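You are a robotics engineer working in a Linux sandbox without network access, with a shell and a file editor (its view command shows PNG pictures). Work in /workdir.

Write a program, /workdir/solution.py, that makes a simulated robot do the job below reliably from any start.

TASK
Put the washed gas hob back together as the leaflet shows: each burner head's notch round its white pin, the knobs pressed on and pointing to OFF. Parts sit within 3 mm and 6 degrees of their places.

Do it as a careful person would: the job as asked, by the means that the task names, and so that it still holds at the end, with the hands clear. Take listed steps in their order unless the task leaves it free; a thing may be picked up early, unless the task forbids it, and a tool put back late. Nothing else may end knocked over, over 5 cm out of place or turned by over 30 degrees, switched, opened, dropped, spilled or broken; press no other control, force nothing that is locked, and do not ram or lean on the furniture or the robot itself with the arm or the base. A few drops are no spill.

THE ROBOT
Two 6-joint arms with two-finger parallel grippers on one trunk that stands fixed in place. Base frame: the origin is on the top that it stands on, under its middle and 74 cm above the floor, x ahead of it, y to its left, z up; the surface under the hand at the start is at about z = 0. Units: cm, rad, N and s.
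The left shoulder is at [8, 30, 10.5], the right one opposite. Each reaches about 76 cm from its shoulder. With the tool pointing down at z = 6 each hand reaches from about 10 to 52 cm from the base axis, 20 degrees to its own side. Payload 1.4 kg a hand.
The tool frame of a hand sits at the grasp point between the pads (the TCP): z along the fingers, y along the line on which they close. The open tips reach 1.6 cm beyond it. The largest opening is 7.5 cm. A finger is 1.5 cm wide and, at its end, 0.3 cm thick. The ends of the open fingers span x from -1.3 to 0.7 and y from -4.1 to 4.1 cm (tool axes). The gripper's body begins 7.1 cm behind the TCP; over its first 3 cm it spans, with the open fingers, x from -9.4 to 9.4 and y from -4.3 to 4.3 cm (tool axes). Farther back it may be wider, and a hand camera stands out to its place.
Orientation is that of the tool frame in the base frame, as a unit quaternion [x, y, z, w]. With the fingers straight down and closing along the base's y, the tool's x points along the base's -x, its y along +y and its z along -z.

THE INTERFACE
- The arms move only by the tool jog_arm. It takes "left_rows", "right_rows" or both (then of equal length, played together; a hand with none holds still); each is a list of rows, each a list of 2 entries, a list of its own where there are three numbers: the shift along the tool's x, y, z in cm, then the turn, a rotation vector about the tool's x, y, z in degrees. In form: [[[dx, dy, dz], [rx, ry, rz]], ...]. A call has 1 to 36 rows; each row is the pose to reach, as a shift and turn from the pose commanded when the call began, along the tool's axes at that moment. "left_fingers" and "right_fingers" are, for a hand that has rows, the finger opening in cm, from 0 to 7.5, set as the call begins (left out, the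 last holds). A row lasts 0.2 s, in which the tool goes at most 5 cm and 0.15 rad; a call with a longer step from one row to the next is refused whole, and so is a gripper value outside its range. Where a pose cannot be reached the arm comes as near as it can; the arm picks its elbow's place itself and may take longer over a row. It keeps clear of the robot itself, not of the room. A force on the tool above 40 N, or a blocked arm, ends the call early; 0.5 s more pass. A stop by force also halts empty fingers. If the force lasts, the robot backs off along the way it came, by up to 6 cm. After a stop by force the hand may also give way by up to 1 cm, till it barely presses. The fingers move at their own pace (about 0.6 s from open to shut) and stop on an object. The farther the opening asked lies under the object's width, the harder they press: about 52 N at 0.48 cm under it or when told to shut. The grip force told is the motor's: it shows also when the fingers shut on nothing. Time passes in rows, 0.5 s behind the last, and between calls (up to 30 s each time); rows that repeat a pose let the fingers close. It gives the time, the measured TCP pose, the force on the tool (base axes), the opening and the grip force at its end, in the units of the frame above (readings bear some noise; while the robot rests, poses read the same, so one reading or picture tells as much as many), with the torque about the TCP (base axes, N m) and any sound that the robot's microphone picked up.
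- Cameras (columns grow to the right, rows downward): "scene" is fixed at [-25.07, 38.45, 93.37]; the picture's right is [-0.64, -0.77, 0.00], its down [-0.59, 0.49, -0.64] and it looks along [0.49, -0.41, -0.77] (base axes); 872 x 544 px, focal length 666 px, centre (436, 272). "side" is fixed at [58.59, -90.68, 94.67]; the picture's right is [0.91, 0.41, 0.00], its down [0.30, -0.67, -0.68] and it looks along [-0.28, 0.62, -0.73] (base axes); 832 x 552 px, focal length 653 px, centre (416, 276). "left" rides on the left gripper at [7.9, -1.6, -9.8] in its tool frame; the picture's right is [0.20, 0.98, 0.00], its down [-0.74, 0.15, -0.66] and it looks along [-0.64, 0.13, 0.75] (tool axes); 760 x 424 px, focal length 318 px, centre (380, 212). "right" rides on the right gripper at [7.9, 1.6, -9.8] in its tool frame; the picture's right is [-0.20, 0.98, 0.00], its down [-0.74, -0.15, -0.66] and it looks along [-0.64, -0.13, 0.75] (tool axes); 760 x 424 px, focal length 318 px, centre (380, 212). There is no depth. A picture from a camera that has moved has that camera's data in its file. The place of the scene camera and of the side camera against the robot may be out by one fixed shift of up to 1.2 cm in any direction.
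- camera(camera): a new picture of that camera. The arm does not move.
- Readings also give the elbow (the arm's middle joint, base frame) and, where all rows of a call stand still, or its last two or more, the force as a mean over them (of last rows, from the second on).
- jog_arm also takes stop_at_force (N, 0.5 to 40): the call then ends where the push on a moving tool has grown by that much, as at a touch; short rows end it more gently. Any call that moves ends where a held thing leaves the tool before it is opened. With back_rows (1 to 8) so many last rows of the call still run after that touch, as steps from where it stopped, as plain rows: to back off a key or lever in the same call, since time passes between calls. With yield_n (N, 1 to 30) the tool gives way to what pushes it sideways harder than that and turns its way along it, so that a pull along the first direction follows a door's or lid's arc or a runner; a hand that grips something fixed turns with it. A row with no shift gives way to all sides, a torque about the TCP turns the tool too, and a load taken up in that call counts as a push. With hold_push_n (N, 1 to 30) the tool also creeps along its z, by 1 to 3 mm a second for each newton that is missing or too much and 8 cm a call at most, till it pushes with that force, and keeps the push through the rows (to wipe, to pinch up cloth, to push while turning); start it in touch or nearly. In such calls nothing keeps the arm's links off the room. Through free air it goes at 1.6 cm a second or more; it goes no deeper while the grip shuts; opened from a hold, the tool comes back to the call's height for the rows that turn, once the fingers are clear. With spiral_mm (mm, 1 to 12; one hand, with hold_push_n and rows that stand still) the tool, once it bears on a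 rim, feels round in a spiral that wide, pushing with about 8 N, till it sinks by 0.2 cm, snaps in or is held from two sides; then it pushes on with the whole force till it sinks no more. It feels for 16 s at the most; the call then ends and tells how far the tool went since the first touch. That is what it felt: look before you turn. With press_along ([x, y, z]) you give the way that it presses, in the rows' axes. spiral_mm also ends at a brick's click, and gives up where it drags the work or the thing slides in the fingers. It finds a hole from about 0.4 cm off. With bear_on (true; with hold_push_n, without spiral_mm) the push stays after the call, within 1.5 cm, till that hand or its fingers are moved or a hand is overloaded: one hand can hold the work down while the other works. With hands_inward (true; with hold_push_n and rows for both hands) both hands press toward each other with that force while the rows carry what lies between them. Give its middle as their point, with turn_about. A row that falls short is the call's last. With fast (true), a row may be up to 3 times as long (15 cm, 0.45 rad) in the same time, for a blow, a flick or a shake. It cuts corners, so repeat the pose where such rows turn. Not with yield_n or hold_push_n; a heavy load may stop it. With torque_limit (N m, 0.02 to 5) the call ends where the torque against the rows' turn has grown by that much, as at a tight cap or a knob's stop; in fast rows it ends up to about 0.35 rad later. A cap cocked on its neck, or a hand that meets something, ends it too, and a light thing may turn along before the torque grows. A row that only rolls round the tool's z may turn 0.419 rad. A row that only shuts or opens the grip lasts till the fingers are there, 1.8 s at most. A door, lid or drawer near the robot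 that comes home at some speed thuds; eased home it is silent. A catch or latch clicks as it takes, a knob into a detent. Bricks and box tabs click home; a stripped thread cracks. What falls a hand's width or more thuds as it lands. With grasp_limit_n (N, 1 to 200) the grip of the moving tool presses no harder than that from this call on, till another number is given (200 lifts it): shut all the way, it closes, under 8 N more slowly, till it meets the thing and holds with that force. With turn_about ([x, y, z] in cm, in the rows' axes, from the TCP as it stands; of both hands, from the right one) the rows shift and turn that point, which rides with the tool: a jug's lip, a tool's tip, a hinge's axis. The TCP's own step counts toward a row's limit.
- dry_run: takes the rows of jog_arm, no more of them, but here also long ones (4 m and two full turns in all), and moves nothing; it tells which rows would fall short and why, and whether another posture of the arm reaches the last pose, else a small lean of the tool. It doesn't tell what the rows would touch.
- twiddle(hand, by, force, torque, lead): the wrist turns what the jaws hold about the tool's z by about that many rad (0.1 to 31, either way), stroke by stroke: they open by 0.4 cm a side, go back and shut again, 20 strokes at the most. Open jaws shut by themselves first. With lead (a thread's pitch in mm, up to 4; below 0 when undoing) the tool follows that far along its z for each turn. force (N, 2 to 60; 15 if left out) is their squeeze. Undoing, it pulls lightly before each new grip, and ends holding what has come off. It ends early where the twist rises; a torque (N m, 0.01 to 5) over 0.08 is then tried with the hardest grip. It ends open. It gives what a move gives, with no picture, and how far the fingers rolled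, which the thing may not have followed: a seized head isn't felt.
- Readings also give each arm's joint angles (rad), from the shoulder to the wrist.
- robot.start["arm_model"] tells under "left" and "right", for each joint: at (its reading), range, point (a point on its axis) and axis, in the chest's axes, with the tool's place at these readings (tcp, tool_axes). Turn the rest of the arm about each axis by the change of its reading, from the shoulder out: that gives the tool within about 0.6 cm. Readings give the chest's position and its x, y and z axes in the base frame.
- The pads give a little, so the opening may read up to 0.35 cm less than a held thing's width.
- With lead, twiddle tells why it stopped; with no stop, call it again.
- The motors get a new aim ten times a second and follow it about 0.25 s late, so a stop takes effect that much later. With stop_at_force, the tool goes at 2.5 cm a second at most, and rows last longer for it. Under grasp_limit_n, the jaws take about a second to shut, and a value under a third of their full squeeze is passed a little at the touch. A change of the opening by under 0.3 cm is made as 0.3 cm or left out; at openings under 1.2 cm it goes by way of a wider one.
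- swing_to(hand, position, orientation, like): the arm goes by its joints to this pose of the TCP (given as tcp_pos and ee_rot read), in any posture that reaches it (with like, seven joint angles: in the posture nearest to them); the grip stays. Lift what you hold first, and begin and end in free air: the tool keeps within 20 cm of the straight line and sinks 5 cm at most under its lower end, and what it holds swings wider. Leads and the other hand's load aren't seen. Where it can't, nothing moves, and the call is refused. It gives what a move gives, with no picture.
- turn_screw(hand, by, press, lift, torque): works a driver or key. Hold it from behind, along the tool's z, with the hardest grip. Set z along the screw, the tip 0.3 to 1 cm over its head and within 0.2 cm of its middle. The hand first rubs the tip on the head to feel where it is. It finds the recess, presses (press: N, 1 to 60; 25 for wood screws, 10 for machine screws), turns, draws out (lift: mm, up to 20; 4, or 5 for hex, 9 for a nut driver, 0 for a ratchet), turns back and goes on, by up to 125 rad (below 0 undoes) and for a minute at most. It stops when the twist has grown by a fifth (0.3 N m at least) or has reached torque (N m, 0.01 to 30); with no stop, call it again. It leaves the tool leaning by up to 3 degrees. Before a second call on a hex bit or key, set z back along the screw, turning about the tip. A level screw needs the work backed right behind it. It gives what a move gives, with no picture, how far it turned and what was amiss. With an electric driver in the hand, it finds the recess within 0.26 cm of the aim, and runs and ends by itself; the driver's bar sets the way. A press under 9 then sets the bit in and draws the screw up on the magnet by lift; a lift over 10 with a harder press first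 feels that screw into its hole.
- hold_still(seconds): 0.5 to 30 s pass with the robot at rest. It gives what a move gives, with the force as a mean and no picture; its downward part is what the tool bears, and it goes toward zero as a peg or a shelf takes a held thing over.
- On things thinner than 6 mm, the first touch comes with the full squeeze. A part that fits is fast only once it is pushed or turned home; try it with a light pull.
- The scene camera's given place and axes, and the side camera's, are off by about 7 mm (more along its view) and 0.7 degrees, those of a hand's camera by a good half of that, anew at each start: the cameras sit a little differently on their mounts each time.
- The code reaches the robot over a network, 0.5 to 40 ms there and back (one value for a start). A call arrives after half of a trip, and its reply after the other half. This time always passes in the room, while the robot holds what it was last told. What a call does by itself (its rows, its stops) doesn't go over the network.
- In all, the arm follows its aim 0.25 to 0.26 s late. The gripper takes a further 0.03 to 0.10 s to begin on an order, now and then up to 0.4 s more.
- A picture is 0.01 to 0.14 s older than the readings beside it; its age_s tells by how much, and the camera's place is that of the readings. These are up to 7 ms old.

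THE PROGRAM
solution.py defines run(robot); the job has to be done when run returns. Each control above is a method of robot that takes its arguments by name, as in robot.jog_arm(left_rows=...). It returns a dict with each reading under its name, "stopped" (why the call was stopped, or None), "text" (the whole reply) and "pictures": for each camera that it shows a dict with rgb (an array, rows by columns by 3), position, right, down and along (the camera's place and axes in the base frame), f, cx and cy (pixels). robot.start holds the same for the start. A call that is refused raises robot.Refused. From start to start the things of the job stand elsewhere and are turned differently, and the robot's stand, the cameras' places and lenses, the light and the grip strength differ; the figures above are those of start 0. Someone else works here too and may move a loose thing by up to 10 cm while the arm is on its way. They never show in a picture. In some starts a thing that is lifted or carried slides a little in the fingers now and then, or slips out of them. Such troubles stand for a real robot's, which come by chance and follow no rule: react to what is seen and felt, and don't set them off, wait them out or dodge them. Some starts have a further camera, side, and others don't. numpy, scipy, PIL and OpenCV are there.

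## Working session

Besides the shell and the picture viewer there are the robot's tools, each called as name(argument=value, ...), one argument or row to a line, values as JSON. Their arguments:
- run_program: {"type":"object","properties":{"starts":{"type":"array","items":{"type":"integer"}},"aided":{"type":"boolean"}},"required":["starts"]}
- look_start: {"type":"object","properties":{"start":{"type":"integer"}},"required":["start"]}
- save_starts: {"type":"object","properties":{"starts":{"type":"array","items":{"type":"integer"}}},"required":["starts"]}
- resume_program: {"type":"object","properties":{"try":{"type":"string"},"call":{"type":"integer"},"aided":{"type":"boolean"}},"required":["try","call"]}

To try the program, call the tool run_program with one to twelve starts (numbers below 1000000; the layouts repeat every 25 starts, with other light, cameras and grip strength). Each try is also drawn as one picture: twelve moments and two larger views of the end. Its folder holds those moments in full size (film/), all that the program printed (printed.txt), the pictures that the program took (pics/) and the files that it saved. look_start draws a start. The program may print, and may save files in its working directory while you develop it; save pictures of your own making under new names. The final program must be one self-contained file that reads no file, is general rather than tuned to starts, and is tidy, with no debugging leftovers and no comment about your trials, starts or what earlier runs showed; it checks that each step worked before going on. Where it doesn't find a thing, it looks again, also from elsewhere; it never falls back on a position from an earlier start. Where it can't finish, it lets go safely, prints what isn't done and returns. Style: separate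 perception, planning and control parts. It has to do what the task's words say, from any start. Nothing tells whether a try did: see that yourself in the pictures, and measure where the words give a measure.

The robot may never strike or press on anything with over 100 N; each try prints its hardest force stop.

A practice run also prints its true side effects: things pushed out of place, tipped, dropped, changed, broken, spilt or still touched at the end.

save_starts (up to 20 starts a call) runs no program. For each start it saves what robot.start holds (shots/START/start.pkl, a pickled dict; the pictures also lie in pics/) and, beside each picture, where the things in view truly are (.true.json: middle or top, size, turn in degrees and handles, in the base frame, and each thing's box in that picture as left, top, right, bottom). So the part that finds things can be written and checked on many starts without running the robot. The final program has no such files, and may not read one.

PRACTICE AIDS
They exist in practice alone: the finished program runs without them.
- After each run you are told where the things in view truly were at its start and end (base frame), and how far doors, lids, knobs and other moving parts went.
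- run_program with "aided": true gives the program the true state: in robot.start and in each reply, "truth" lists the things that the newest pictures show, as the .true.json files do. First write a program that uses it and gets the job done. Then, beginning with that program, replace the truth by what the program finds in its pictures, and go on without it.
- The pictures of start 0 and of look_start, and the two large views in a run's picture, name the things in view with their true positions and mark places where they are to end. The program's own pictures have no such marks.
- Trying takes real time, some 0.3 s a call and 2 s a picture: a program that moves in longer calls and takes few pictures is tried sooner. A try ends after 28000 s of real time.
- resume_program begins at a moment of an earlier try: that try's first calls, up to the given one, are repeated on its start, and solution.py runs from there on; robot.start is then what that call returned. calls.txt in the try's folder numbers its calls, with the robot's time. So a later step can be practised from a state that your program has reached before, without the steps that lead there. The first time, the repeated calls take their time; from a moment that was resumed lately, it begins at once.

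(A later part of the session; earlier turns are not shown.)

run_program(
  starts=[12,13,14,15,16,17,18,19,20,21,22,23],
  aided=true,
)

```text
start 12: the simulator could not run this start; take another

start 13: the program did not end by itself; ended at 187 s after 113 calls; force stops 0; side effects: hob head large is still touched; picture: runs/019_start13/film.png
truly, at the start (base frame, cm): spill ring middle [38.5, 7.8, 0.9], turned -8.0 degrees; large burner head middle [23.0, -21.9, 1.3], turned 61.0 degrees; large burner cap middle [19.4, -40.9, 0.8], turned 96.0 degrees; pan support middle [54.6, 11.0, 3.1], turned 171.0 degrees; spill ring middle [33.6, -46.4, 0.9], turned 103.0 degrees; small burner head middle [4.0, -44.5, 1.3], turned 163.0 degrees; small burner cap middle [32.8, 22.5, 0.8], turned 125.0 degrees; pan support middle [15.5, -64.4, 3.1], turned -12.0 degrees; hob knob middle [15.7, 3.4, 1.5], turned 118.0 degrees; hob knob middle [45.0, -60.5, 1.5], turned 138.0 degrees; new spray plate middle [39.5, 50.5, 0.8], turned -90.0 degrees; limescaled spray plate middle [28.5, 50.5, 0.8], turned -90.0 degrees; bearing ring middle [28.5, -81.0, 0.5], turned -90.0 degrees; thumb nut middle [36.5, -85.0, 0.9], turned -90.0 degrees; bearing ring middle [28.5, -88.5, 0.5], turned -90.0 degrees; end plug middle [44.1, -80.7, 1.0], turned -65.0 degrees
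truly, at the end (base frame, cm): spill ring middle [41.9, -30.4, 5.9], turned -79.0 degrees; large burner head middle [26.1, -53.4, 5.3], turned -59.0 degrees; large burner cap middle [19.4, -40.9, 0.8], turned 96.0 degrees; pan support middle [54.6, 11.0, 3.1], turned 171.0 degrees; spill ring middle [41.9, -11.6, 5.9], turned 134.0 degrees; small burner head middle [4.0, -44.5, 1.3], turned 163.0 degrees; small burner cap middle [32.8, 22.5, 0.8], turned 125.0 degrees; pan support middle [15.5, -64.4, 3.1], turned -12.0 degrees; hob knob middle [45.0, -60.5, 1.5], turned 138.0 degrees; clamping knob middle [18.5, 51.5, 0.9], turned -90.0 degrees; limescaled spray plate middle [28.5, 50.5, 0.8], turned -90.0 degrees; bearing ring middle [28.5, -81.0, 0.5], turned -90.0 degrees; new spray plate middle [39.5, 50.5, 0.8], turned -90.0 degrees; end plug middle [44.1, -80.7, 1.0], turned -65.0 degrees; thumb nut middle [36.5, -85.0, 0.9], turned -90.0 degrees; bearing ring middle [28.5, -88.5, 0.5], turned -90.0 degrees

start 14: the program ran to its end; ended at 877 s after 392 calls; force stops 0; side effects: none; picture: runs/019_start14/film.png
truly, at the start (base frame, cm): spill ring middle [37.3, 3.9, 0.9], turned -103.0 degrees; large burner head middle [7.9, -15.1, 1.3], turned -43.0 degrees; large burner cap middle [7.9, -45.4, 0.8], turned -29.0 degrees; pan support middle [41.5, 23.2, 3.1], turned 80.0 degrees; spill ring middle [51.2, -58.5, 0.9], turned 55.0 degrees; small burner head middle [16.4, -30.4, 1.3], turned -140.0 degrees; small burner cap middle [15.0, -5.6, 0.8], turned 37.0 degrees; pan support middle [26.8, -73.2, 3.1], turned -172.0 degrees; hob knob middle [17.2, -20.6, 1.5], turned 167.0 degrees; hob knob middle [18.7, -60.5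, 1.5], turned -55.0 degrees; hob leaflet middle [58.4, -25.9, 13.3], turned -88.0 degrees; new spray plate middle [34.5, 45.5, 0.8], turned -90.0 degrees; limescaled spray plate middle [23.5, 45.5, 0.8], turned -90.0 degrees; spray head leaflet middle [51.4, 60.5, 13.3], turned -90.0 degrees; clamping knob middle [13.5, 46.5, 0.9], turned -90.0 degrees
truly, at the end (base frame, cm): spill ring middle [37.0, -35.4, 5.9], turned 179.0 degrees; large burner head middle [36.9, -16.5, 7.5], turned -91.0 degrees; large burner cap middle [36.8, -16.5, 8.9], turned 92.0 degrees; pan support middle [36.9, -16.4, 8.1], turned 90.0 degrees; spill ring middle [36.9, -16.4, 5.9], turned 124.0 degrees; small burner head middle [37.1, -35.5, 7.5], turned -90.0 degrees; small burner cap middle [37.1, -35.5, 8.9], turned -3.0 degrees; pan support middle [37.2, -35.5, 8.1], turned -180.0 degrees; hob knob middle [24.7, -20.0, 6.7], turned -90.0 degrees; hob knob middle [24.7, -32.0, 6.7], turned -90.0 degrees; clamping knob middle [13.5, 46.5, 0.9], turned -90.0 degrees; limescaled spray plate middle [23.5, 45.5, 0.8], turned -90.0 degrees; new spray plate middle [34.5, 45.5, 0.8], turned -90.0 degrees; spray guard middle [13.5, 74.0, 1.3], turned -90.0 degrees; scrap tray middle [31.0, 74.0, 1.3], turned -90.0 degrees; spray head leaflet middle [51.4, 60.5, 13.3], turned -90.0 degrees

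start 15: the program ran to its end; ended at 725 s after 339 calls; force stops 0; side effects: none; picture: runs/019_start15/film.png
truly, at the start (base frame, cm): spill ring middle [54.8, 6.1, 0.9], turned -58.0 degrees; large burner head middle [34.8, 15.3, 1.3], turned -45.0 degrees; large burner cap middle [7.9, -60.8, 0.8], turned 147.0 degrees; pan support middle [50.3, 29.7, 3.1], turned 158.0 degrees; spill ring middle [37.0, -51.2, 0.9], turned 36.0 degrees; small burner head middle [21.9, -52.7, 1.3], turned 99.0 degrees; small burner cap middle [15.1, 0.5, 0.8], turned -42.0 degrees; pan support middle [36.8, -69.0, 3.1], turned -9.0 degrees; hob knob middle [15.8, -15.9, 1.5], turned -128.0 degrees; hob knob middle [21.8, -34.1, 1.5], turned -34.0 degrees; hob leaflet middle [61.5, -31.0, 13.3], turned -91.0 degrees; new spray plate middle [39.5, 50.5, 0.8], turned -90.0 degrees; limescaled spray plate middle [28.5, 50.5, 0.8], turned -90.0 degrees; clamping knob middle [18.5, 51.5, 0.9], turned -90.0 degrees; spray head leaflet middle [56.4, 65.5, 13.3], turned -90.0 degrees
truly, at the end (base frame, cm): spill ring middle [41.9, -11.4, 5.9], turned -68.0 degrees; large burner head middle [41.9, -11.5, 7.5], turned -90.0 degrees; large burner cap middle [41.9, -11.6, 8.9], turned -93.0 degrees; pan support middle [41.9, -11.4, 8.1], turned 90.0 degrees; spill ring middle [41.9, -30.4, 5.9], turned 63.0 degrees; small burner head middle [42.1, -30.5, 7.5], turned -90.0 degrees; small burner cap middle [42.1, -30.4, 8.9], turned -102.0 degrees; pan support middle [42.0, -30.4, 8.1], turned 1.0 degrees; hob knob middle [29.7, -27.0, 6.7], turned -90.0 degrees; hob knob middle [29.7, -15.0, 6.7], turned -90.0 degrees; clamping knob middle [18.5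, 51.5, 0.9], turned -90.0 degrees; limescaled spray plate middle [28.5, 50.5, 0.8], turned -90.0 degrees; new spray plate middle [39.5, 50.5, 0.8], turned -90.0 degrees

start 16: the program did not end by itself; ended at 234 s after 131 calls; force stops 0; side effects: none; picture: runs/019_start16/film.png
truly, at the start (base frame, cm): spill ring middle [17.3, 9.5, 0.9], turned -90.0 degrees; large burner head middle [17.6, 37.9, 1.3], turned 168.0 degrees; large burner cap middle [27.7, -28.4, 0.8], turned -38.0 degrees; pan support middle [-8.5, 21.0, 3.1], turned 148.0 degrees; spill ring middle [51.4, -28.9, 0.9], turned 28.0 degrees; small burner head middle [61.5, -47.0, 1.3], turned 101.0 degrees; small burner cap middle [2.1, -9.6, 0.8], turned 115.0 degrees; pan support middle [78.3, -30.7, 3.1], turned -15.0 degrees; hob knob middle [14.2, -15.5, 1.5], turned -95.0 degrees; hob knob middle [35.0, -35.3, 1.5], turned -122.0 degrees; hob leaflet middle [54.1, 8.4, 13.3], turned -47.0 degrees; bearing ring middle [70.4, -58.3, 0.5], turned -45.0 degrees
truly, at the end (base frame, cm): spill ring middle [30.7, 0.5, 5.9], turned -39.0 degrees; large burner head middle [30.7, 0.3, 7.5], turned -45.0 degrees; large burner cap middle [27.7, -28.4, 0.8], turned -38.0 degrees; pan support middle [-8.5, 21.0, 3.1], turned 148.0 degrees; spill ring middle [44.2, -13.2, 5.9], turned 54.0 degrees; small burner head middle [61.5, -47.0, 1.3], turned 101.0 degrees; small burner cap middle [2.1, -9.6, 0.8], turned 115.0 degrees; pan support middle [78.3, -30.7, 3.1], turned -15.0 degrees; hob knob middle [14.2, -15.5, 1.5], turned -95.0 degrees; hob knob middle [35.0, -35.3, 1.5], turned -122.0 degrees; new spray plate middle [-14.8, 42.4, 0.8], turned -45.0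 degrees; limescaled spray plate middle [-22.6, 34.6, 0.8], turned -45.0 degrees; spray head leaflet middle [-13.5, 65.0, 13.3], turned -45.0 degrees

start 17: the program ran to its end; ended at 822 s after 385 calls; force stops 0; side effects: none; picture: runs/019_start17/film.png
truly, at the start (base frame, cm): spill ring middle [38.6, 67.2, 0.9], turned -144.0 degrees; large burner head middle [18.4, 64.0, 1.3], turned -70.0 degrees; large burner cap middle [30.1, -4.9, 0.8], turned 135.0 degrees; pan support middle [41.2, 90.0, 3.1], turned 63.0 degrees; spill ring middle [28.0, 12.4, 0.9], turned -51.0 degrees; small burner head middle [9.6, 5.8, 1.3], turned 14.0 degrees; small burner cap middle [23.2, 82.8, 0.8], turned -82.0 degrees; pan support middle [57.1, 2.4, 3.1], turned 68.0 degrees; hob knob middle [23.4, 35.0, 1.5], turned 2.0 degrees; hob knob middle [18.9, 42.4, 1.5], turned -14.0 degrees; end plug middle [44.1, -27.8, 1.0], turned -115.0 degrees; thumb nut middle [36.5, -25.0, 0.9], turned -90.0 degrees; end plug middle [44.1, -20.7, 1.0], turned -65.0 degrees; bearing ring middle [28.5, -28.5, 0.5], turned -90.0 degrees; bearing ring middle [28.5, -21.0, 0.5], turned -90.0 degrees; hob leaflet middle [63.3, 45.4, 13.3], turned -88.0 degrees
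truly, at the end (base frame, cm): spill ring middle [41.9, 29.5, 5.9], turned 148.0 degrees; large burner head middle [42.0, 48.5, 7.5], turned -91.0 degrees; large burner cap middle [41.9, 48.5, 8.9], turned -144.0 degrees; pan support middle [41.2, 90.0, 3.1], turned 63.0 degrees; spill ring middle [42.0, 48.5, 5.9], turned -19.0 degrees; small burner head middle [42.0, 29.4, 7.5], turned -84.0 degrees; small burner cap middle [42.0, 29.4, 8.9], turned -161.0 degrees; pan support middle [41.9, 48.6, 8.1], turned -180.0 degrees; hob knob middle [23.4, 35.0, 1.5], turned 2.0 degrees; hob knob middle [18.9, 42.4, 1.5], turned -14.0 degrees; bearing ring middle [28.5, -28.5, 0.5], turned -90.0 degrees; wash arm middle [27.0, -55.0, 1.2], turned -90.0 degrees; bearing ring middle [28.5, -21.0, 0.5], turned -90.0 degrees; thumb nut middle [36.5, -25.0, 0.9], turned -90.0 degrees; end plug middle [44.1, -27.8, 1.0], turned -115.0 degrees; end plug middle [44.1, -20.7, 1.0], turned -65.0 degrees

start 18: the program ran to its end; ended at 629 s after 303 calls; force stops 0; side effects: none; picture: runs/019_start18/film.png
truly, at the start (base frame, cm): spill ring middle [44.2, 69.0, 0.9], turned 78.0 degrees; large burner head middle [21.7, 60.2, 1.3], turned -126.0 degrees; large burner cap middle [8.8, 7.5, 0.8], turned -74.0 degrees; pan support middle [45.0, 87.1, 3.1], turned -177.0 degrees; spill ring middle [37.6, 12.0, 0.9], turned -80.0 degrees; small burner head middle [20.9, 23.3, 1.3], turned -150.0 degrees; small burner cap middle [13.8, 71.3, 0.8], turned 156.0 degrees; pan support middle [54.7, -9.4, 3.1], turned -2.0 degrees; hob knob middle [12.3, 45.1, 1.5], turned 25.0 degrees; hob knob middle [24.1, 30.3, 1.5], turned -115.0 degrees; end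 plug middle [44.1, -27.8, 1.0], turned -115.0 degrees; thumb nut middle [36.5, -25.0, 0.9], turned -90.0 degrees; end plug middle [44.1, -20.7, 1.0], turned -65.0 degrees; bearing ring middle [28.5, -28.5, 0.5], turned -90.0 degrees; bearing ring middle [28.5, -21.0, 0.5], turned -90.0 degrees; wash arm middle [27.0, -55.0, 1.2], turned -90.0 degrees
truly, at the end (base frame, cm): spill ring middle [42.0, 29.4, 5.9], turned 68.0 degrees; large burner head middle [41.9, 48.5, 7.5], turned -88.0 degrees; large burner cap middle [42.0, 48.5, 8.9], turned 96.0 degrees; pan support middle [45.0, 87.1, 3.1], turned -177.0 degrees; spill ring middle [42.0, 48.5, 5.9], turned -42.0 degrees; small burner head middle [41.9, 29.5, 7.5], turned -88.0 degrees; small burner cap middle [41.9, 29.5, 8.9], turned 46.0 degrees; pan support middle [42.2, 48.6, 8.1], turned 90.0 degrees; hob knob middle [12.3, 45.1, 1.5], turned 25.0 degrees; hob knob middle [24.1, 30.3, 1.5], turned -115.0 degrees; bearing ring middle [28.5, -28.5, 0.5], turned -90.0 degrees; wash arm middle [27.0, -55.0, 1.2], turned -90.0 degrees; bearing ring middle [28.5, -21.0, 0.5], turned -90.0 degrees; thumb nut middle [36.5, -25.0, 0.9], turned -90.0 degrees; end plug middle [44.1, -27.8, 1.0], turned -115.0 degrees; end plug middle [44.1, -20.7, 1.0], turned -65.0 degrees

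start 19: the simulator could not run this start; take another

start 20: the simulator could not run this start; take another

start 21: the program ran to its end; ended at 844 s after 392 calls; force stops 0; side effects: none; picture: runs/019_start21/film.png
truly, at the start (base frame, cm): spill ring middle [29.9, 5.3, 0.9], turned 169.0 degrees; large burner head middle [11.2, -17.1, 1.3], turned -76.0 degrees; large burner cap middle [21.1, -48.3, 0.8], turned 109.0 degrees; pan support middle [42.0, 26.1, 3.1], turned 157.0 degrees; spill ring middle [38.0, -48.0, 0.9], turned -110.0 degrees; small burner head middle [11.5, -58.6, 1.3], turned -81.0 degrees; small burner cap middle [25.0, 16.6, 0.8], turned -75.0 degrees; pan support middle [43.2, -67.1, 3.1], turned 135.0 degrees; hob knob middle [42.7, 0.7, 1.5], turned -36.0 degrees; hob knob middle [12.4, -39.5, 1.5], turned 23.0 degrees; new spray plate middle [39.5, 50.5, 0.8], turned -90.0 degrees; limescaled spray plate middle [28.5, 50.5, 0.8], turned -90.0 degrees; bearing ring middle [28.5, -81.0, 0.5], turned -90.0 degrees; clamping knob middle [18.5, 51.5, 0.9], turned -90.0 degrees; thumb nut middle [36.5, -85.0, 0.9], turned -90.0 degrees; bearing ring middle [28.5, -88.5, 0.5], turned -90.0 degrees
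truly, at the end (base frame, cm): spill ring middle [41.9, -30.4, 5.9], turned 99.0 degrees; large burner head middle [41.9, -11.5, 7.5], turned -89.0 degrees; large burner cap middle [41.8, -11.5, 8.9], turned -150.0 degrees; pan support middle [41.9, -11.3, 8.1], turned 90.0 degrees; spill ring middle [41.9, -11.4, 5.9], turned -77.0 degrees; small burner head middle [42.1, -30.5, 7.5], turned -89.0 degrees; small burner cap middle [42.1, -30.5, 8.9], turned -146.0 degrees; pan support middle [42.1, -30.3, 8.1], turned 91.0 degrees; hob knob middle [29.7, -27.0, 6.7], turned -90.0 degrees; hob knob middle [29.7, -15.0, 6.7], turned -89.0 degrees; clamping knob middle [18.5, 51.5, 0.9], turned -90.0 degrees; limescaled spray plate middle [28.5, 50.5, 0.8], turned -90.0 degrees; new spray plate middle [39.5, 50.5, 0.8], turned -90.0 degrees

start 22: the simulator could not run this start; take another

start 23: the program ran to its end; ended at 783 s after 352 calls; force stops 0; side effects: none; picture: runs/019_start23/film.png
truly, at the start (base frame, cm): spill ring middle [38.5, -0.5, 0.9], turned 12.0 degrees; large burner head middle [10.3, -7.7, 1.3], turned 84.0 degrees; large burner cap middle [1.4, -45.9, 0.8], turned -167.0 degrees; pan support middle [29.9, 19.7, 3.1], turned 117.0 degrees; spill ring middle [34.7, -54.8, 0.9], turned -121.0 degrees; small burner head middle [13.0, -41.2, 1.3], turned -54.0 degrees; small burner cap middle [12.2, -16.0, 0.8], turned 72.0 degrees; pan support middle [31.8, -73.6, 3.1], turned 94.0 degrees; hob knob middle [23.6, -1.4, 1.5], turned 67.0 degrees; hob knob middle [9.3, -55.2, 1.5], turned -55.0 degrees; hob leaflet middle [58.7, -25.6, 13.3], turned -87.0 degrees; new spray plate middle [34.5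, 45.5, 0.8], turned -90.0 degrees; limescaled spray plate middle [23.5, 45.5, 0.8], turned -90.0 degrees; spray head leaflet middle [51.4, 60.5, 13.3], turned -90.0 degrees
truly, at the end (base frame, cm): spill ring middle [36.9, -35.4, 5.9], turned -60.0 degrees; large burner head middle [36.9, -16.5, 7.5], turned -89.0 degrees; large burner cap middle [36.9, -16.6, 8.9], turned -8.0 degrees; pan support middle [37.0, -16.6, 8.1], turned 89.0 degrees; spill ring middle [36.9, -16.5, 5.9], turned -67.0 degrees; small burner head middle [36.9, -35.5, 7.5], turned -92.0 degrees; small burner cap middle [36.9, -35.5, 8.9], turned 32.0 degrees; pan support middle [37.0, -35.4, 8.1], turned 91.0 degrees; hob knob middle [24.7, -32.0, 6.7], turned -90.0 degrees; clamping knob middle [13.5, 46.5, 0.9], turned -90.0 degrees; limescaled spray plate middle [23.5, 45.5, 0.8], turned -90.0 degrees; new spray plate middle [34.5, 45.5, 0.8], turned -90.0 degrees; scrap tray middle [31.0, 74.0, 1.3], turned -90.0 degrees; spray head leaflet middle [51.4, 60.5, 13.3], turned -90.0 degrees
```

```bash
cd /workdir/dev; cat p9_job.py; cat dbg.py; cat sm; cat tr
```

```text
# ======================================================================================
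# The job
# ======================================================================================


class Job:
    """Finds the hob, then fetches and seats the parts in the leaflet's order."""

    SETBACKS = 20
    SURE = 0.66

    def __init__(self, robot):
        self.robot, self.scene = robot, Scene()
        for side in ("left", "right"):
            self.scene.add_hand(Hand(robot, side))
        self.hands = list(self.scene.hands.values())
        self.fixed = [name for name in robot.start["pictures"] if name not in self.scene.hands]
        self.open_seats = [seat for step in STEPS for seat in step]
        self.busy, self.acquainted, self.failed, self.taken_from = None, [], [], None
        self.ground, self.covered, self.lost, self.lost_at = None, None, None, None

    # ---- Looking and moving

    def look(self, name):
        hand = self.scene.hands.get(name)
        return self.scene.view(name, hand.picture() if hand else self.robot.camera(camera=name)["pictures"][name])

    def reach(self, hand, posture, fingers=None):
        """Takes an arm to a posture, round all that is in the way. False if there is no such way."""
        planner = planner_for(self.scene, hand, max(hand.opening, fingers or 0))
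        path = planner.path(hand.commanded(), posture)
        if path is None or not hand.can_follow(path):
            return False
        hand.bias /= 2
        hand.follow(path, 0.65 if hand.load else 0.92, fingers)
        return True

    def move(self, hand, posture, fingers=None):
        if not self.reach(hand, posture, fingers):
            raise Mishap(f"the {hand.side} arm finds no free way")

    def rise(self, hand, height):
        """Lifts the tool straight up, by less if the arm doesn't reach so high."""
        arm = self.scene.arm(hand)
        for share in (1, 0.7, 0.4):
            goal = shifted(arm.tool(hand.q), share * height * UP)
            q, stretch = arm.solve(goal)
            if stretch > 0.1 and arm.room(q) > 0:
                return hand.follow(hand.line(arm, [goal], 1.5), 0.35)

    def park(self, hand):
        if norm(hand.q - parked(hand)) > 0.1:
            self.move(hand, parked(hand))

    def engage(self, hand):
        """Makes a hand the one in use. The first time, it learns its arm's errors from looks at the hob."""
        for other in self.hands:
            if other is not hand:
                self.park(other)
        self.busy = hand
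        if hand not in self.acquainted:
            self.acquainted.append(hand)
            postures, cameras = outlooks(self.scene, hand)
            corners = [(x, y, 0) for x in np.linspace(-11, 11, 4) for y in np.linspace(-17, 17, 5)]
            worth = prospect(cameras, apply(self.scene.hob.pose, corners)).mean(1)
            for roll in (-0.8, 0.8, 0):
                if self.reach(hand, postures[np.argmax(worth - 0.3 * np.abs(postures[:, 5] - roll))], 7.5):
                    self.scene.sight_hob(self.look(hand.side))

    # ---- Finding things

    def prepare(self):
        """Draws the arms in, finds how the hands' cameras sit, and finds the hob and the parts."""
        for hand in self.hands:
            hand.follow([np.r_[hand.q[0], parked(hand)[1:]]])
            views = []
            for opening in (3.0, 7.5):
                hand.grip(opening)
                views.append(self.look(hand.side))
            mount = fit_mount(views)
            hand.mount = hand.mount if mount is None else mount
        for azimuth in (0, 40, -40):
            for hand in self.hands if azimuth else ():
                hand.follow([np.r_[rad(azimuth), parked(hand)[1:]]])
            for name in self.fixed + list(self.scene.hands):
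                if not self.scene.hob:
                    self.scene.find_hob(self.look(name))
            if self.scene.hob:
                break
        else:
            raise Mishap("the hob is nowhere to be seen")
        grid = np.array(list(itertools.product(np.arange(-39, 33, 3.0), np.arange(-63, 64, 3.0), [1 - HOB_TOP])))
        on_hob = np.all(np.abs(grid[:, :2]) < HOB_HALF, axis=1)
        self.ground = apply(self.scene.hob.pose, grid + np.outer(on_hob, HOB_TOP * UP))
        self.ground = self.ground[on_hob | self.scene.on_table(self.ground)]
        self.covered = 1.0 * (self.ground[:, 2] > HOB_TOP)
        self.overview()
        self.survey(self.missing, 8)

    def missing(self):
        """The kinds of which fewer parts have been found than are still needed."""
        return [kind for kind in KINDS
                if len(self.scene.parts(kind, self.SURE)) < sum(seat.kind is kind for seat in self.open_seats)]

    def comb(self, view):
        """Searches a view for the parts that are missing, and notes how much of the table it shows."""
        scene = self.scene
        scene.sight_hob(view)
        missing = self.missing()
        scene.search(view, missing)
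        if self.lost in missing:
            scene.search_astray(view, self.lost, self.lost_at)
        scene.keep(view)
        points = apply(inv(scene.camera(view)), self.ground)
        shown = view.in_sight(points, scene.hiding(view)) * np.minimum(1, view.f / norm(points) / 10.5)
        self.covered = np.maximum(self.covered, shown)

    def overview(self):
        for hand in self.hands:
            self.park(hand)
        for name in self.fixed:
            self.comb(self.look(name))

    def survey(self, needed, looks):
        """Looks over the table with the hands' cameras for as long as `needed`, first where least has been seen."""
        if not needed():
            return
        near, spread = (self.scene.hob.pose[:3, 3], 50) if self.lost is None else (self.lost_at, 16)
        weights = 0.03 + np.exp(-np.square(norm(self.ground - near) / spread))
        options = {hand: outlooks(self.scene, hand) for hand in self.hands}
        worth = {hand: prospect(cameras, self.ground) for hand, (_, cameras) in options.items()}
        for _ in range(looks):
            gains = {hand: np.maximum(worth[hand] - self.covered, 0) @ weights * (1.5 if hand is self.busy else 1)
                     for hand in self.hands}
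            hand = max(gains, key=lambda each: gains[each].max())
            postures, best = options[hand][0], gains[hand].argmax()
            worth[hand][norm(postures - postures[best]) < 0.5] = 0
            self.engage(hand)
            if self.reach(hand, postures[best], 7.5):
                self.comb(self.look(hand.side))
            if not needed():
                return

    def lose(self, kind, at):
        """A part isn't where it was: the table and the hob round there have to be looked over again."""
        self.lost, self.lost_at = kind, at * (1, 1, 0)
        self.covered[norm(self.ground - self.lost_at) < 25] = 0

    def watch(self, hand, part):
        """Takes a close look at a part."""
        view = self.look(hand.side)
        sighting = self.scene.sight_part(view, part)
        if sighting is None:
            self.lose(part.kind, part.pose[:3, 3])
            self.scene.remove(part)
            self.comb(view)
            raise Mishap(f"the {part.kind.name} isn't where it was")
        return sighting

    def locate(self, kind):
        """A part of this kind whose place and turn are known from close by."""
        scene = self.scene
        if self.lost is kind:
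            self.survey(lambda: kind in self.missing(), 5)
        if not scene.parts(kind, self.SURE):
            self.covered[:] = 0
            self.overview()
            self.survey(lambda: not scene.parts(kind, self.SURE), 10)
        if not scene.parts(kind):
            raise Mishap(f"no {kind.name} is to be seen")
        part = scene.parts(kind)[0]
        for hand, posture in () if part.examined else close_looks(scene, part, self.busy)[:40:8]:
            self.engage(hand)
            if self.reach(hand, posture, 7.5):
                self.watch(hand, part)
            if part.examined:
                break
        if not part.examined:
            scene.remove(part)
            raise Mishap(f"what looked like a {kind.name} is out of reach")
        return part

    # ---- Handling parts

    def pick(self, grasp, part):
        """Takes up a part, looking before each move."""
        scene, hand, hold = self.scene, grasp.hand, grasp.hold
        self.engage(hand)
        self.failed.append((hand, grasp.origin @ hold.tool))
        self.move(hand, scene.arm(hand).solve(grasp.origin @ pose(PICK_RISE * UP) @ hold.tool)[0], hold.opening)
        for level in (1.8 if hold.opening - hold.width < 1.5 else 0, 0, 0, 0):
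            at = like(part.kind, self.watch(hand, part).pose, grasp.origin)
            moved = twist(inv(grasp.origin) @ at)
            if norm(moved[:3]) > 2 or norm(moved[3:]) > rad(15):
                self.failed.pop()
                raise Mishap(f"the {part.kind.name} has moved")
            arm, goal = scene.arm(hand), at @ hold.tool
            off = (arm.tool(hand.q) - goal)[:3, 3] @ at[:3, :3]
            if norm(off) < 0.2:
                break
            hand.glide(arm, *(shifted(goal, height * at[:3, 2]) for height in (max(off[2], level), level)))
        hand.grip(0)
        if not max(0.12, hold.width - 0.6) < hand.opening < hold.width + 0.45:
            hand.grip(hold.opening)
            raise Mishap(f"the fingers didn't shut on the {part.kind.name}")
        scene.remove(part)
        self.taken_from = flat(*at[:2, 3], 0, yaw_of(at))
        hand.load, hand.held, hand.hold = part.kind, inv(arm.tool(hand.q)) @ at, hold
        self.rise(hand, PICK_RISE)
        self.check_load(hand, self.look(hand.side))

    def check_load(self, hand, view):
        """Sees how the part sits in the fingers now."""
        held = self.scene.sight_load(view) if hand.is_holding() else None
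        if held is None:
            raise Mishap(f"the {hand.load.name} isn't seen in the fingers")
        hand.held = held

    def gauge(self, hand, place):
        """Looks at the hob and the held part. Gives the tool's pose that has the part at `place`, and how far off it is."""
        view = self.look(hand.side)
        sighting = self.scene.sight_hob(view)
        self.check_load(hand, view)
        if sighting is None:
            raise Mishap("the hob doesn't show well")
        return sighting.pose @ place @ inv(hand.held), twist(inv(sighting.seen @ place) @ inv(hand.mount) @ hand.held)

    def bring(self, hand, frames, rise):
        """Carries the held part to above that one of these poses which suits the hand best, and returns it."""
        tools = frames @ inv(hand.held)
        raised = poses(tools[:, :3, 3] + rise * UP, tools[:, :3, :3])
        planner = Planner(self.scene.arm(hand), obstacles(self.scene, hand), hand.opening + 1)
        costs = planner.rate(tools, -0.2) + planner.rate(raised, -0.2)
        for i in np.argsort(costs)[:9]:
            if np.isfinite(costs[i]) and self.reach(hand, planner.arm.solve(raised[i])[0]):
                return frames[i]
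        raise Mishap(f"the {hand.load.name} can't be put there as it is held")

    def line_up(self, hand, place, level, within):
        """Brings the held part to `level` over its place on the hob. Returns the tool's pose that will seat it."""
        for count in range(5):
            goal, off = self.gauge(hand, place)
            if norm(off[:2]) < within + 0.03 * count and off[2] < level + 0.4 and norm(off[3:]) < rad(2):
                break
            hand.glide(self.scene.arm(hand), shifted(goal, max(off[2], level) * UP), shifted(goal, level * UP))
        return goal

    def insert(self, hand, seat):
        """Works the held part into its seat and sees that it went in. If not, it tries from another side."""
        scene, tried = self.scene, np.zeros(8)
        place = inv(scene.hob.pose) @ self.bring(hand, scene.hob.pose @ seat.pose @ symmetries(seat.kind), seat.high)
        for attempt in range(4):
            straight = not seat.cant and attempt < 2
            goal = self.line_up(hand, place, seat.low, 0.1 if straight else 0.17)
            ways = goal @ hand.held @ np.array([seat.way_in(a) for a in rad(range(0, 360, 45))]) @ inv(hand.held)
            costs = Planner(scene.arm(hand), obstacles(scene, hand), hand.opening).rate(ways[:, 1], -0.5) + tried
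            tried += np.roll([2, 1, 0, 0, 0, 0, 0, 1], costs.argmin())
            way = ways[costs.argmin()]
            if straight or np.isinf(costs.min()):
                way = [shifted(goal, seat.low * UP), way[-1]]
            hand.bear_down(scene.arm(hand), way, (goal @ hand.held)[2, 3] + seat.rim)
            off = self.gauge(hand, place)[1]
            if off[2] < seat.entered and seat.fits(from_twist(off * (1, 1, 0, 0, 0, 1))):
                return place
            self.rise(hand, seat.low - off[2])
        raise Mishap(f"{seat.name} doesn't go in")

    def press_home(self, hand, seat, place):
        """Presses a knob on, harder each time, till it snaps home and stays there under a light pull."""
        for force in (19, 25, 31):
            if "snap" in hand.press(force) or force > 30:
                if "pop" not in hand.press(-4) and self.gauge(hand, place)[1][2] < 0.2:
                    return
        raise Mishap(f"{seat.name} doesn't go home")

    def release(self, hand):
        """Lets go of a part that rests on something, and rises clear of it."""
        kind, hand.load, hand.bias = hand.load, None, np.zeros(6)
        hand.shake(hand.q[None])
        hand.grip(hand.hold.opening)
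        self.rise(hand, PICK_RISE)
        return kind

    def put_down(self, hand, frames):
        """Sets the held part on the table, at one of these poses."""
        spot = self.bring(hand, frames, PICK_RISE)
        self.check_load(hand, self.look(hand.side))
        hand.bear_down(self.scene.arm(hand), [shifted(spot, -0.2 * UP) @ inv(hand.held)], spot[2, 3])
        self.scene.add(self.release(hand), spot)

    def inspect(self, hand, seat, place):
        """Where on the hob the part lies that is to be at `place`; None if this look doesn't tell."""
        scene, view = self.scene, self.look(hand.side)
        hob = scene.sight_hob(view, [(seat.kind.shape, inv(scene.camera(view)) @ scene.hob.pose @ place)])
        if hob is None:
            return None
        snug, free = (measure(view, seat.kind, hob.seen @ place, across, angle, scene.hiding(view))
                      for across, angle in ((0.08, rad(1.2)), (0.4, rad(6))))
        sighting = snug if snug.score > free.score - 0.06 else free
        return inv(hob.seen) @ sighting.seen if sighting.score > 0.4 else None

    def confirm(self, hand, seat, place):
        """Sees whether the part that was let go sits right. If it doesn't, it counts as loose again."""
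        scene = self.scene
        found = self.inspect(hand, seat, place)
        if found is None or not seat.fits(inv(place) @ found):
            part = scene.add(seat.kind, scene.hob.pose @ (place if found is None else found), astray=True)
            posture = next((posture for each, posture in close_looks(scene, part, hand) if each is hand), None)
            if posture is not None and self.reach(hand, posture, 7.5):
                scene.remove(part)
                found = self.inspect(hand, seat, place)
                part = scene.add(seat.kind, scene.hob.pose @ (place if found is None else found), astray=True)
            if found is None or not seat.fits(inv(place) @ found):
                raise Mishap(f"{seat.name} doesn't sit right")
            scene.remove(part)
        scene.placed.append((seat.kind.shape, place @ seat.settled(inv(place) @ found)))
        self.open_seats.remove(seat)
        self.failed.clear()
        self.lost = self.lost if self.lost in self.missing() else None

    def serve(self, seats):
        """Brings one part a stage nearer to one of these seats."""
        part = self.locate(seats[0].kind)
        grasp, seat = plan_direct(self.scene, part, seats, self.busy, self.failed)
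        for relay, cost in plan_relays(self.scene, part, seat, self.failed) if grasp.cost > 7 else ():
            if cost + 3 < grasp.cost:
                self.pick(relay, part)
                return self.put_down(relay.hand, relay.goal @ symmetries(part.kind))
        if np.isinf(grasp.cost):
            part.examined = False
            raise Mishap(f"there is no way to bring the {part.kind.name} to its place")
        self.pick(grasp, part)
        self.failed.append((grasp.hand, grasp.goal @ grasp.hold.tool))
        place = self.insert(grasp.hand, seat)
        if seat.kind is KNOB:
            self.press_home(grasp.hand, seat, place)
        self.release(grasp.hand)
        self.confirm(grasp.hand, seat, place)

    # ---- When things go wrong

    def recover(self, hand):
        """Lifts the hand clear. What it still holds is laid on the table, and what it has dropped is looked for."""
        scene, tool = self.scene, self.scene.arm(hand).tool(hand.q)
        dropped = hand.load and not hand.is_holding()
        if dropped:
            self.lose(hand.load, (tool @ hand.held)[:3, 3])
            hand.load = None
        if planner_for(scene, hand).clearances(hand.q[None])[0] < 3:
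            self.rise(hand, 6 if hand.load else PICK_RISE)
        if dropped:
            hand.grip(7.5)
            self.comb(self.look(hand.side))
        if hand.load:
            spots = itertools.islice(free_spots(scene, hand.load, [hand], tool[:3, 3]), 10)
            frames = [flat(*spot[:2], 0, rad(yaw)) for spot in spots for yaw in range(0, 360, 20)]
            self.put_down(hand, np.array(frames + [self.taken_from]))

    def let_go(self, hand):
        """Lowers the held part straight down onto whatever is under it, and lets it go."""
        planner = planner_for(self.scene, hand)
        tools = np.array([shifted(planner.arm.tool(hand.q), -depth * UP) for depth in np.arange(0, 40, 0.3)])
        goal = tools[np.argmin(planner.clearances(planner.arm.solve(tools)[0])[0] > 0.3)]
        with contextlib.suppress(Mishap):
            hand.follow(hand.line(planner.arm, [goal], 1.5), 0.3)
        at = (planner.arm.tool(hand.q) @ hand.held)[:3, 3]
        self.lose(self.release(hand), at)

    def work(self):
        """Goes through the leaflet's steps. A step that fails is tried again, in another way if there is one."""
        self.prepare()
        for step in STEPS:
            setbacks = 0
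            while seats := [seat for seat in step if seat in self.open_seats]:
                try:
                    self.serve(seats)
                except Mishap as mishap:
                    setbacks += 1
                    if setbacks > self.SETBACKS:
                        raise
                    print(f"Trying again: {mishap}.")
                    self.free_hand()

    def free_hand(self):
        """Leaves the hand in use empty and clear of things."""
        for remedy in (self.recover, self.recover, self.let_go, self.let_go) if self.busy else ():
            with contextlib.suppress(Mishap):
                if remedy == self.recover or self.busy.load:
                    remedy(self.busy)
                return

    def finish(self):
        """Draws both arms back, and says what isn't done."""
        self.free_hand()
        for hand in self.hands if self.scene.hob else ():
            with contextlib.suppress(Mishap):
                self.park(hand)
        for seat in self.open_seats:
            print(f"Not done: {seat.name} isn't in its place.")


def run(robot):
    job = Job(robot)
    try:
        job.work()
    except Mishap as mishap:
        print(f"Giving up: {mishap}.")
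    job.finish()
import pickle,time,traceback
np.set_printoptions(suppress=True,linewidth=220,precision=2)
CAP=1500
class Rec:
    def __init__(s,robot): s.r=robot; s.start=robot.start; s.Refused=robot.Refused; s.log=[]; s.t=0; s.truth=None; s.npic=0
    def __getattr__(s,n):
        f=getattr(s.r,n)
        def g(**k):
            if s.t>CAP: raise RuntimeError('cap')
            try: r=f(**k)
            except s.Refused as e:
                say('REFUSED',n,e); s.log.append((n,k,str(e))); raise
            s.t=r.get('t',s.t); s.truth=r.get('truth',s.truth); s.npic+=n=='camera'
            if n=='jog_arm' and 'out of reach' in r['text']: say('SHORT',r['text'].split('can: ')[1].split('\n')[0])
            if r.get('stopped'): say('STOPPED',n,r['stopped'])
            for l in r['text'].split('\n'):
                if 'sound' in l or 'heard' in l or 'click' in l or 'thud' in l: say('SOUND',l)
            s.log.append((n,k,{a:({c:{x:y for x,y in p.items() if x!='rgb'} for c,p in b.items()} if a=='pictures' else b) for a,b in r.items()})); return r
        return g
_T0=time.time(); _R=None; _F=open('trace.txt','w'); _SNAP=[]
def say(*a):
    print('[%d c%d p%d t%.0f]'%(time.time()-_T0,len(_R.log),_R.npic,_R.t),*a,file=_F,flush=True)
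def fmt(v): return '(%.2f %.2f %.2f | %.1f %.1f %.1f)'%(*v[:3],*np.degrees(v[3:]))
def hook(owner,name,before=None,after=None):
    f=getattr(owner,name) if owner else globals()[name]
    def g(*a,**k):
        if before: before(*a,**k)
        try: r=f(*a,**k)
        except Mishap as e:
            if not hasattr(e,'told'): e.told=1; say('MISHAP in',name,e)
            raise
        if after: after(r,*a,**k)
        return r
    setattr(owner,name,g) if owner else globals().__setitem__(name,g)
def parts(sc): return ' '.join('%s%s(%.0f,%.0f)%.2f'%(p.kind.name[0],p.kind.family[:2]+'*'*p.astray,*p.pose[:2,3],p.merit) for p in sc.loose)
def sg(s): return s and 'sc %.2f n %d sur %.1f'%(s.score,s.fit.count,s.surprise)
hook(Job,'prepare',after=lambda r,j: say('hob',fmt(twist(j.scene.hob.pose))))
hook(Job,'comb',after=lambda r,j,v: say('comb',v.owner,parts(j.scene)))
hook(Job,'serve',lambda j,s: say('=== serve',s[0].name))
hook(Job,'move')
hook(Job,'reach',after=lambda r,j,h,p,*a: r or say('NO PATH',h.side,p))
hook(Job,'recover',lambda j,h: say('RECOVER',h.side,h.load and h.load.name,'w',h.opening,'at',j.scene.arm(h).tool(h.q)[:3,3]))
hook(Hand,'press',lambda h,f: say('  press',f,np.round(h.nominal.effort(h.q,h.held[:3,3],-f),2)))
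hook(Job,'inspect',after=lambda r,j,h,s,p: say('  inspect',r is not None and fmt(twist(inv(p)@r))))
hook(Job,'locate'); hook(Job,'free_hand'); hook(Job,'let_go',lambda j,h: say('LET GO')); hook(Job,'rise'); hook(Hand,'play')
hook(Job,'engage',after=lambda r,j,h: say('engage',h.side,np.degrees(j.scene.estimate.of(h.side)[:6]),j.scene.estimate.of(h.side)[6:]))
hook(Job,'watch',after=lambda r,j,h,p: say('  watch',p.kind.name,sg(r),fmt(twist(r.pose)),'in tool',fmt(twist(h.mount@r.seen))[:20]))
hook(Job,'pick',lambda j,g,p: say('pick',g.hand.side,'cost %.1f'%g.cost,'lean %.0f'%np.degrees(np.pi-tilt_of(g.hold.tool)),'at',g.hold.tool[:3,3],'open',g.hold.opening),
     lambda r,j,g,p: say('  held vs plan',fmt(twist(g.hold.tool@g.hand.held)),'width',g.hand.opening))
hook(Job,'gauge',after=lambda r,j,h,p: say('  gauge',fmt(r[1]),'lag',(h.nominal.tool(h.q)-h.nominal.tool(h.posture))[:3,3],'w',h.opening))
hook(Hand,'bear_down',lambda h,a,g,t: say('  bear down',len(g)))
hook(Job,'insert',lambda j,h,s: say('insert',s.name))
hook(Job,'put_down',lambda j,h,s: say('put down',len(s),s[:1,:2,3]))
hook(Job,'confirm',after=lambda r,j,h,s,p: say('CONFIRMED',s.name,fmt(twist(inv(p)@j.scene.placed[-1][1]))))
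hook(None,'measure',after=lambda r,v,k,e,*a: say('    measure',sg(r),fmt(twist(inv(e)@r.seen))))
hook(Scene,'sight_hob',after=lambda r,*a: say('    hob',sg(r)))
def state(j):
    sc=j.scene; things=([sc.hob] if sc.hob else [])+sc.loose
    own=[o if isinstance(o,str) else next((i for i,t in enumerate(things) if t is o),-1) for o in sc.estimate.owners]
    return dict(mean=sc.estimate.mean.copy(),cov=sc.estimate.covariance.astype(np.float64),owners=own,
        things=[{**{k:v for k,v in vars(t).items() if k not in('estimate','kind','shape')},'kind':t.kind.name} for t in things],
        hands={s:dict(q=h.q,mount=h.mount,opening=h.opening,load=h.load and h.load.name,held=h.held,posture=h.posture,aim=h.aim,bias=h.bias.copy(),hold=h.hold and dict(vars(h.hold))) for s,h in sc.hands.items()},
        lost=(j.lost and j.lost.name,j.lost_at),open=[s.name for s in j.open_seats],busy=j.busy and j.busy.side)
def snap(r,j,name):
    sc=j.scene
    _SNAP.append(dict(state=state(j),pic=_R.npic,call=len(_R.log),name=name,truth=_R.truth,camera=sc.camera(r),hob=sc.hob and sc.hob.pose,
        placed=[(next(k.name for k in KINDS if k.shape is s),T) for s,T in sc.placed],
        hand=name in sc.hands and dict(q=r.q,mount=r.mount,opening=r.opening,load=sc.hands[name].load and sc.hands[name].load.name,held=sc.hands[name].held,errors=sc.estimate.of(name))))
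hook(Job,'look',after=snap)
_run=run
def run(robot):
    global _R
    _R=Rec(robot)
    try: _run(_R)
    except Exception: say(traceback.format_exc()); print('EXC',traceback.format_exc()[-300:])
    finally: say('end'); pickle.dump((_R.log,_SNAP),open('log.pkl','wb'))
def print(*a,file=None,**k):
    _F.write(' '.join(map(str,a))+'\n') if file else _F.write('[0 c0 p0 t0] PRINT '+' '.join(map(str,a))+'\n'); _F.flush()
#!/usr/bin/env python3
# sm BATCH : one summary line for each run
import sys,glob,re
for d in sorted(glob.glob(f'/workdir/runs/{sys.argv[1]}_*'),key=lambda d:int(d.split('start')[1])):
    try: L=open(d+'/trace.txt').read().split('\n')
    except OSError: print(d,'no trace'); continue
    t=re.findall(r' t(\d+)\]',L[-2]); s=''
    for l in L:
        if '] pick' in l: s+=' '+l.split('] pick ')[1][0]+re.search(r'lean (-?\d+)',l)[1]
        if 'bear down' in l: s+='.'
        if 'put down' in l: s+='v'
        if 'CONFIRMED' in l: s+='+'
        if 'MISHAP' in l: s+='!'
    print(d.split('_')[-1],'t',*t,'ok',s.count('+'),s)
    for l in L:
        if 'MISHAP' in l or 'Error' in l: print('     ',re.sub(r'^\[\d+ ','[',l)[:130])
#!/bin/bash
# tr RUN [pattern-to-keep] [from] [count]
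grep -v "measure\|hob sc\|engage" /workdir/runs/$1/trace.txt | grep -E "${2:-.}" | tail -n +${3:-1} | head -n ${4:-60} | cut -c1-${W:-150}
```

```bash
cd /workdir/dev; ls ../runs | tail -30; ./sm 019; ./sm 018 | head -40; tail -3 ../runs/019_start13/trace.txt; tail -3 ../runs/019_start16/trace.txt; cat ../runs/019_start13/printed.txt | tail; cat ../runs/019_start16/printed.txt | tail
```

```text
016_start3
016_start4
016_start5
017_start0
017_start1
017_start10
017_start11
017_start2
017_start3
017_start4
017_start5
017_start6
017_start7
017_start8
017_start9
018_start0
018_start11
018_start9
019_start12
019_start13
019_start14
019_start15
019_start16
019_start17
019_start18
019_start19
019_start20
019_start21
019_start22
019_start23
start12 t 309 ok 2  r15.+ r15.+ r35
start13 t 181 ok 2  r20.+ r15.+ r15v
start14 t 877 ok 10  r15.+ r25.+ r5.+ r5.+ r10.+ r10.+! l35.+! r25.+ r10v. r5.+ r0.+
      [c239 p73 t557] MISHAP in watch the pan support isn't where it was
      [c272 p82 t635] MISHAP in watch the pan support isn't where it was
start15 t 725 ok 10  l30.+ r10.+ r30.+ r10.+ r20.+ r15.+ r25.+ l30.+ r5.+ r10.+
start16 t 234 ok 3  l10.+ r20.+ l10.+!
      [c127 p38 t221] MISHAP in locate what looked like a small burner head is out of reach
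start17 t 762 ok 7  l20.+ l15.+ l20.+ l20.+ l20.+ l35!! l30! l30.+!!! r40v. l30.!v. l25.+!!!!!!!!!!!!!!!!!
      [c198 p61 t447] MISHAP in watch the small burner cap isn't where it was
      [c199 p61 t452] MISHAP in locate what looked like a small burner cap is out of reach
      [c211 p65 t470] MISHAP in watch the small burner cap isn't where it was
      [c245 p75 t535] MISHAP in locate what looked like a pan support is out of reach
      [c246 p75 t538] MISHAP in locate what looked like a pan support is out of reach
      [c250 p77 t542] MISHAP in locate what looked like a pan support is out of reach
      [c310 p92 t666] MISHAP in gauge the hob doesn't show well
      [c353 p103 t762] MISHAP in locate what looked like a pan support is out of reach
      [c355 p105 t762] MISHAP in locate what looked like a pan support is out of reach
      [c357 p107 t762] MISHAP in locate what looked like a pan support is out of reach
      [c359 p109 t762] MISHAP in locate what looked like a pan support is out of reach
      [c361 p111 t762] MISHAP in locate what looked like a pan support is out of reach
      [c363 p113 t762] MISHAP in locate what looked like a pan support is out of reach
      [c365 p115 t762] MISHAP in locate what looked like a pan support is out of reach
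      [c367 p117 t762] MISHAP in locate what looked like a pan support is out of reach
      [c369 p119 t762] MISHAP in locate what looked like a pan support is out of reach
      [c371 p121 t762] MISHAP in locate what looked like a pan support is out of reach
      [c373 p123 t762] MISHAP in locate what looked like a pan support is out of reach
      [c375 p125 t762] MISHAP in locate what looked like a pan support is out of reach
      [c377 p127 t762] MISHAP in locate what looked like a pan support is out of reach
      [c379 p129 t762] MISHAP in locate what looked like a pan support is out of reach
      [c381 p131 t762] MISHAP in locate what looked like a pan support is out of reach
      [c383 p133 t762] MISHAP in locate what looked like a pan support is out of reach
      [c385 p135 t762] MISHAP in locate what looked like a pan support is out of reach
start18 t 559 ok 7  l25.+ l15.+ l15.+ l15.+! l25.+! l15.+! l30.+!!!!!!!!!!!!!!!!!!!!
      [c148 p46 t301] MISHAP in watch the large burner cap isn't where it was
      [c182 p56 t397] MISHAP in watch the small burner cap isn't where it was
      [c218 p67 t470] MISHAP in locate what looked like a pan support is out of reach
      [c265 p81 t559] MISHAP in locate what looked like a pan support is out of reach
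      [c267 p83 t559] MISHAP in locate what looked like a pan support is out of reach
      [c269 p85 t559] MISHAP in locate what looked like a pan support is out of reach
      [c271 p87 t559] MISHAP in locate what looked like a pan support is out of reach
      [c273 p89 t559] MISHAP in locate what looked like a pan support is out of reach
      [c275 p91 t559] MISHAP in locate what looked like a pan support is out of reach
      [c277 p93 t559] MISHAP in locate what looked like a pan support is out of reach
      [c279 p95 t559] MISHAP in locate what looked like a pan support is out of reach
      [c281 p97 t559] MISHAP in locate what looked like a pan support is out of reach
      [c283 p99 t559] MISHAP in locate what looked like a pan support is out of reach
      [c285 p101 t559] MISHAP in locate what looked like a pan support is out of reach
      [c287 p103 t559] MISHAP in locate what looked like a pan support is out of reach
      [c289 p105 t559] MISHAP in locate what looked like a pan support is out of reach
      [c291 p107 t559] MISHAP in locate what looked like a pan support is out of reach
      [c293 p109 t559] MISHAP in locate what looked like a pan support is out of reach
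      [c295 p111 t559] MISHAP in locate what looked like a pan support is out of reach
      [c297 p113 t559] MISHAP in locate what looked like a pan support is out of reach
      [c299 p115 t559] MISHAP in locate what looked like a pan support is out of reach
      [c301 p117 t559] MISHAP in locate what looked like a pan support is out of reach
      [c303 p119 t559] MISHAP in locate what looked like a pan support is out of reach
start19 t 352 ok 4  r15! r15.+ r15.+ r5.+ r0.+ r20
      [c43 p15 t57] MISHAP in pick the spill ring has moved
start20 t 409 ok 4  r20.+ r20!! r20.+ r20.+ r10.+ r20.
      [c96 p30 t136] MISHAP in play the right arm was stopped (stopped in row 6 (right hand): the held thing left the tool; the commande
      [c99 p31 t138] MISHAP in locate what looked like a spill ring is out of reach
start21 t 844 ok 10  r15.+ r15.+ r15.+ r10.+ r20.+ r25.+ l30.+ r30.+ l10v. r5.+ r20v. r5.+
start22 t 386 ok 5  l15.+ l15.+ l10.+ l15.+ l15.+
start23 t 783 ok 10  r15.+ r10.+ r15.+ r0.+ r10.+ r10.+ r25.+!!! r30.+ r0.+ r5.+
      [c245 p75 t547] MISHAP in watch the pan support isn't where it was
      [c249 p76 t560] MISHAP in watch the pan support isn't where it was
      [c253 p77 t573] MISHAP in watch the pan support isn't where it was
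/workdir/runs/018_start0 no trace
/workdir/runs/018_start9 no trace
/workdir/runs/018_start11 no trace
[388 c111 p35 t181]     measure sc 0.87 n 163 sur 0.3 (-0.01 0.02 -0.02 | -0.1 0.1 -0.5)
[388 c111 p35 t181]   held vs plan (-0.03 -0.02 0.04 | -0.1 0.2 -0.4) width 5.64
[388 c111 p35 t181] put down 1 [[ 26. -54.]]
[930 c127 p38 t221] RECOVER left None w 7.49 at [30.58  0.41 13.02]
[930 c127 p38 t221] === serve the small burner head
[943 c131 p39 t234]     hob sc 0.88 n 721 sur 1.0
```

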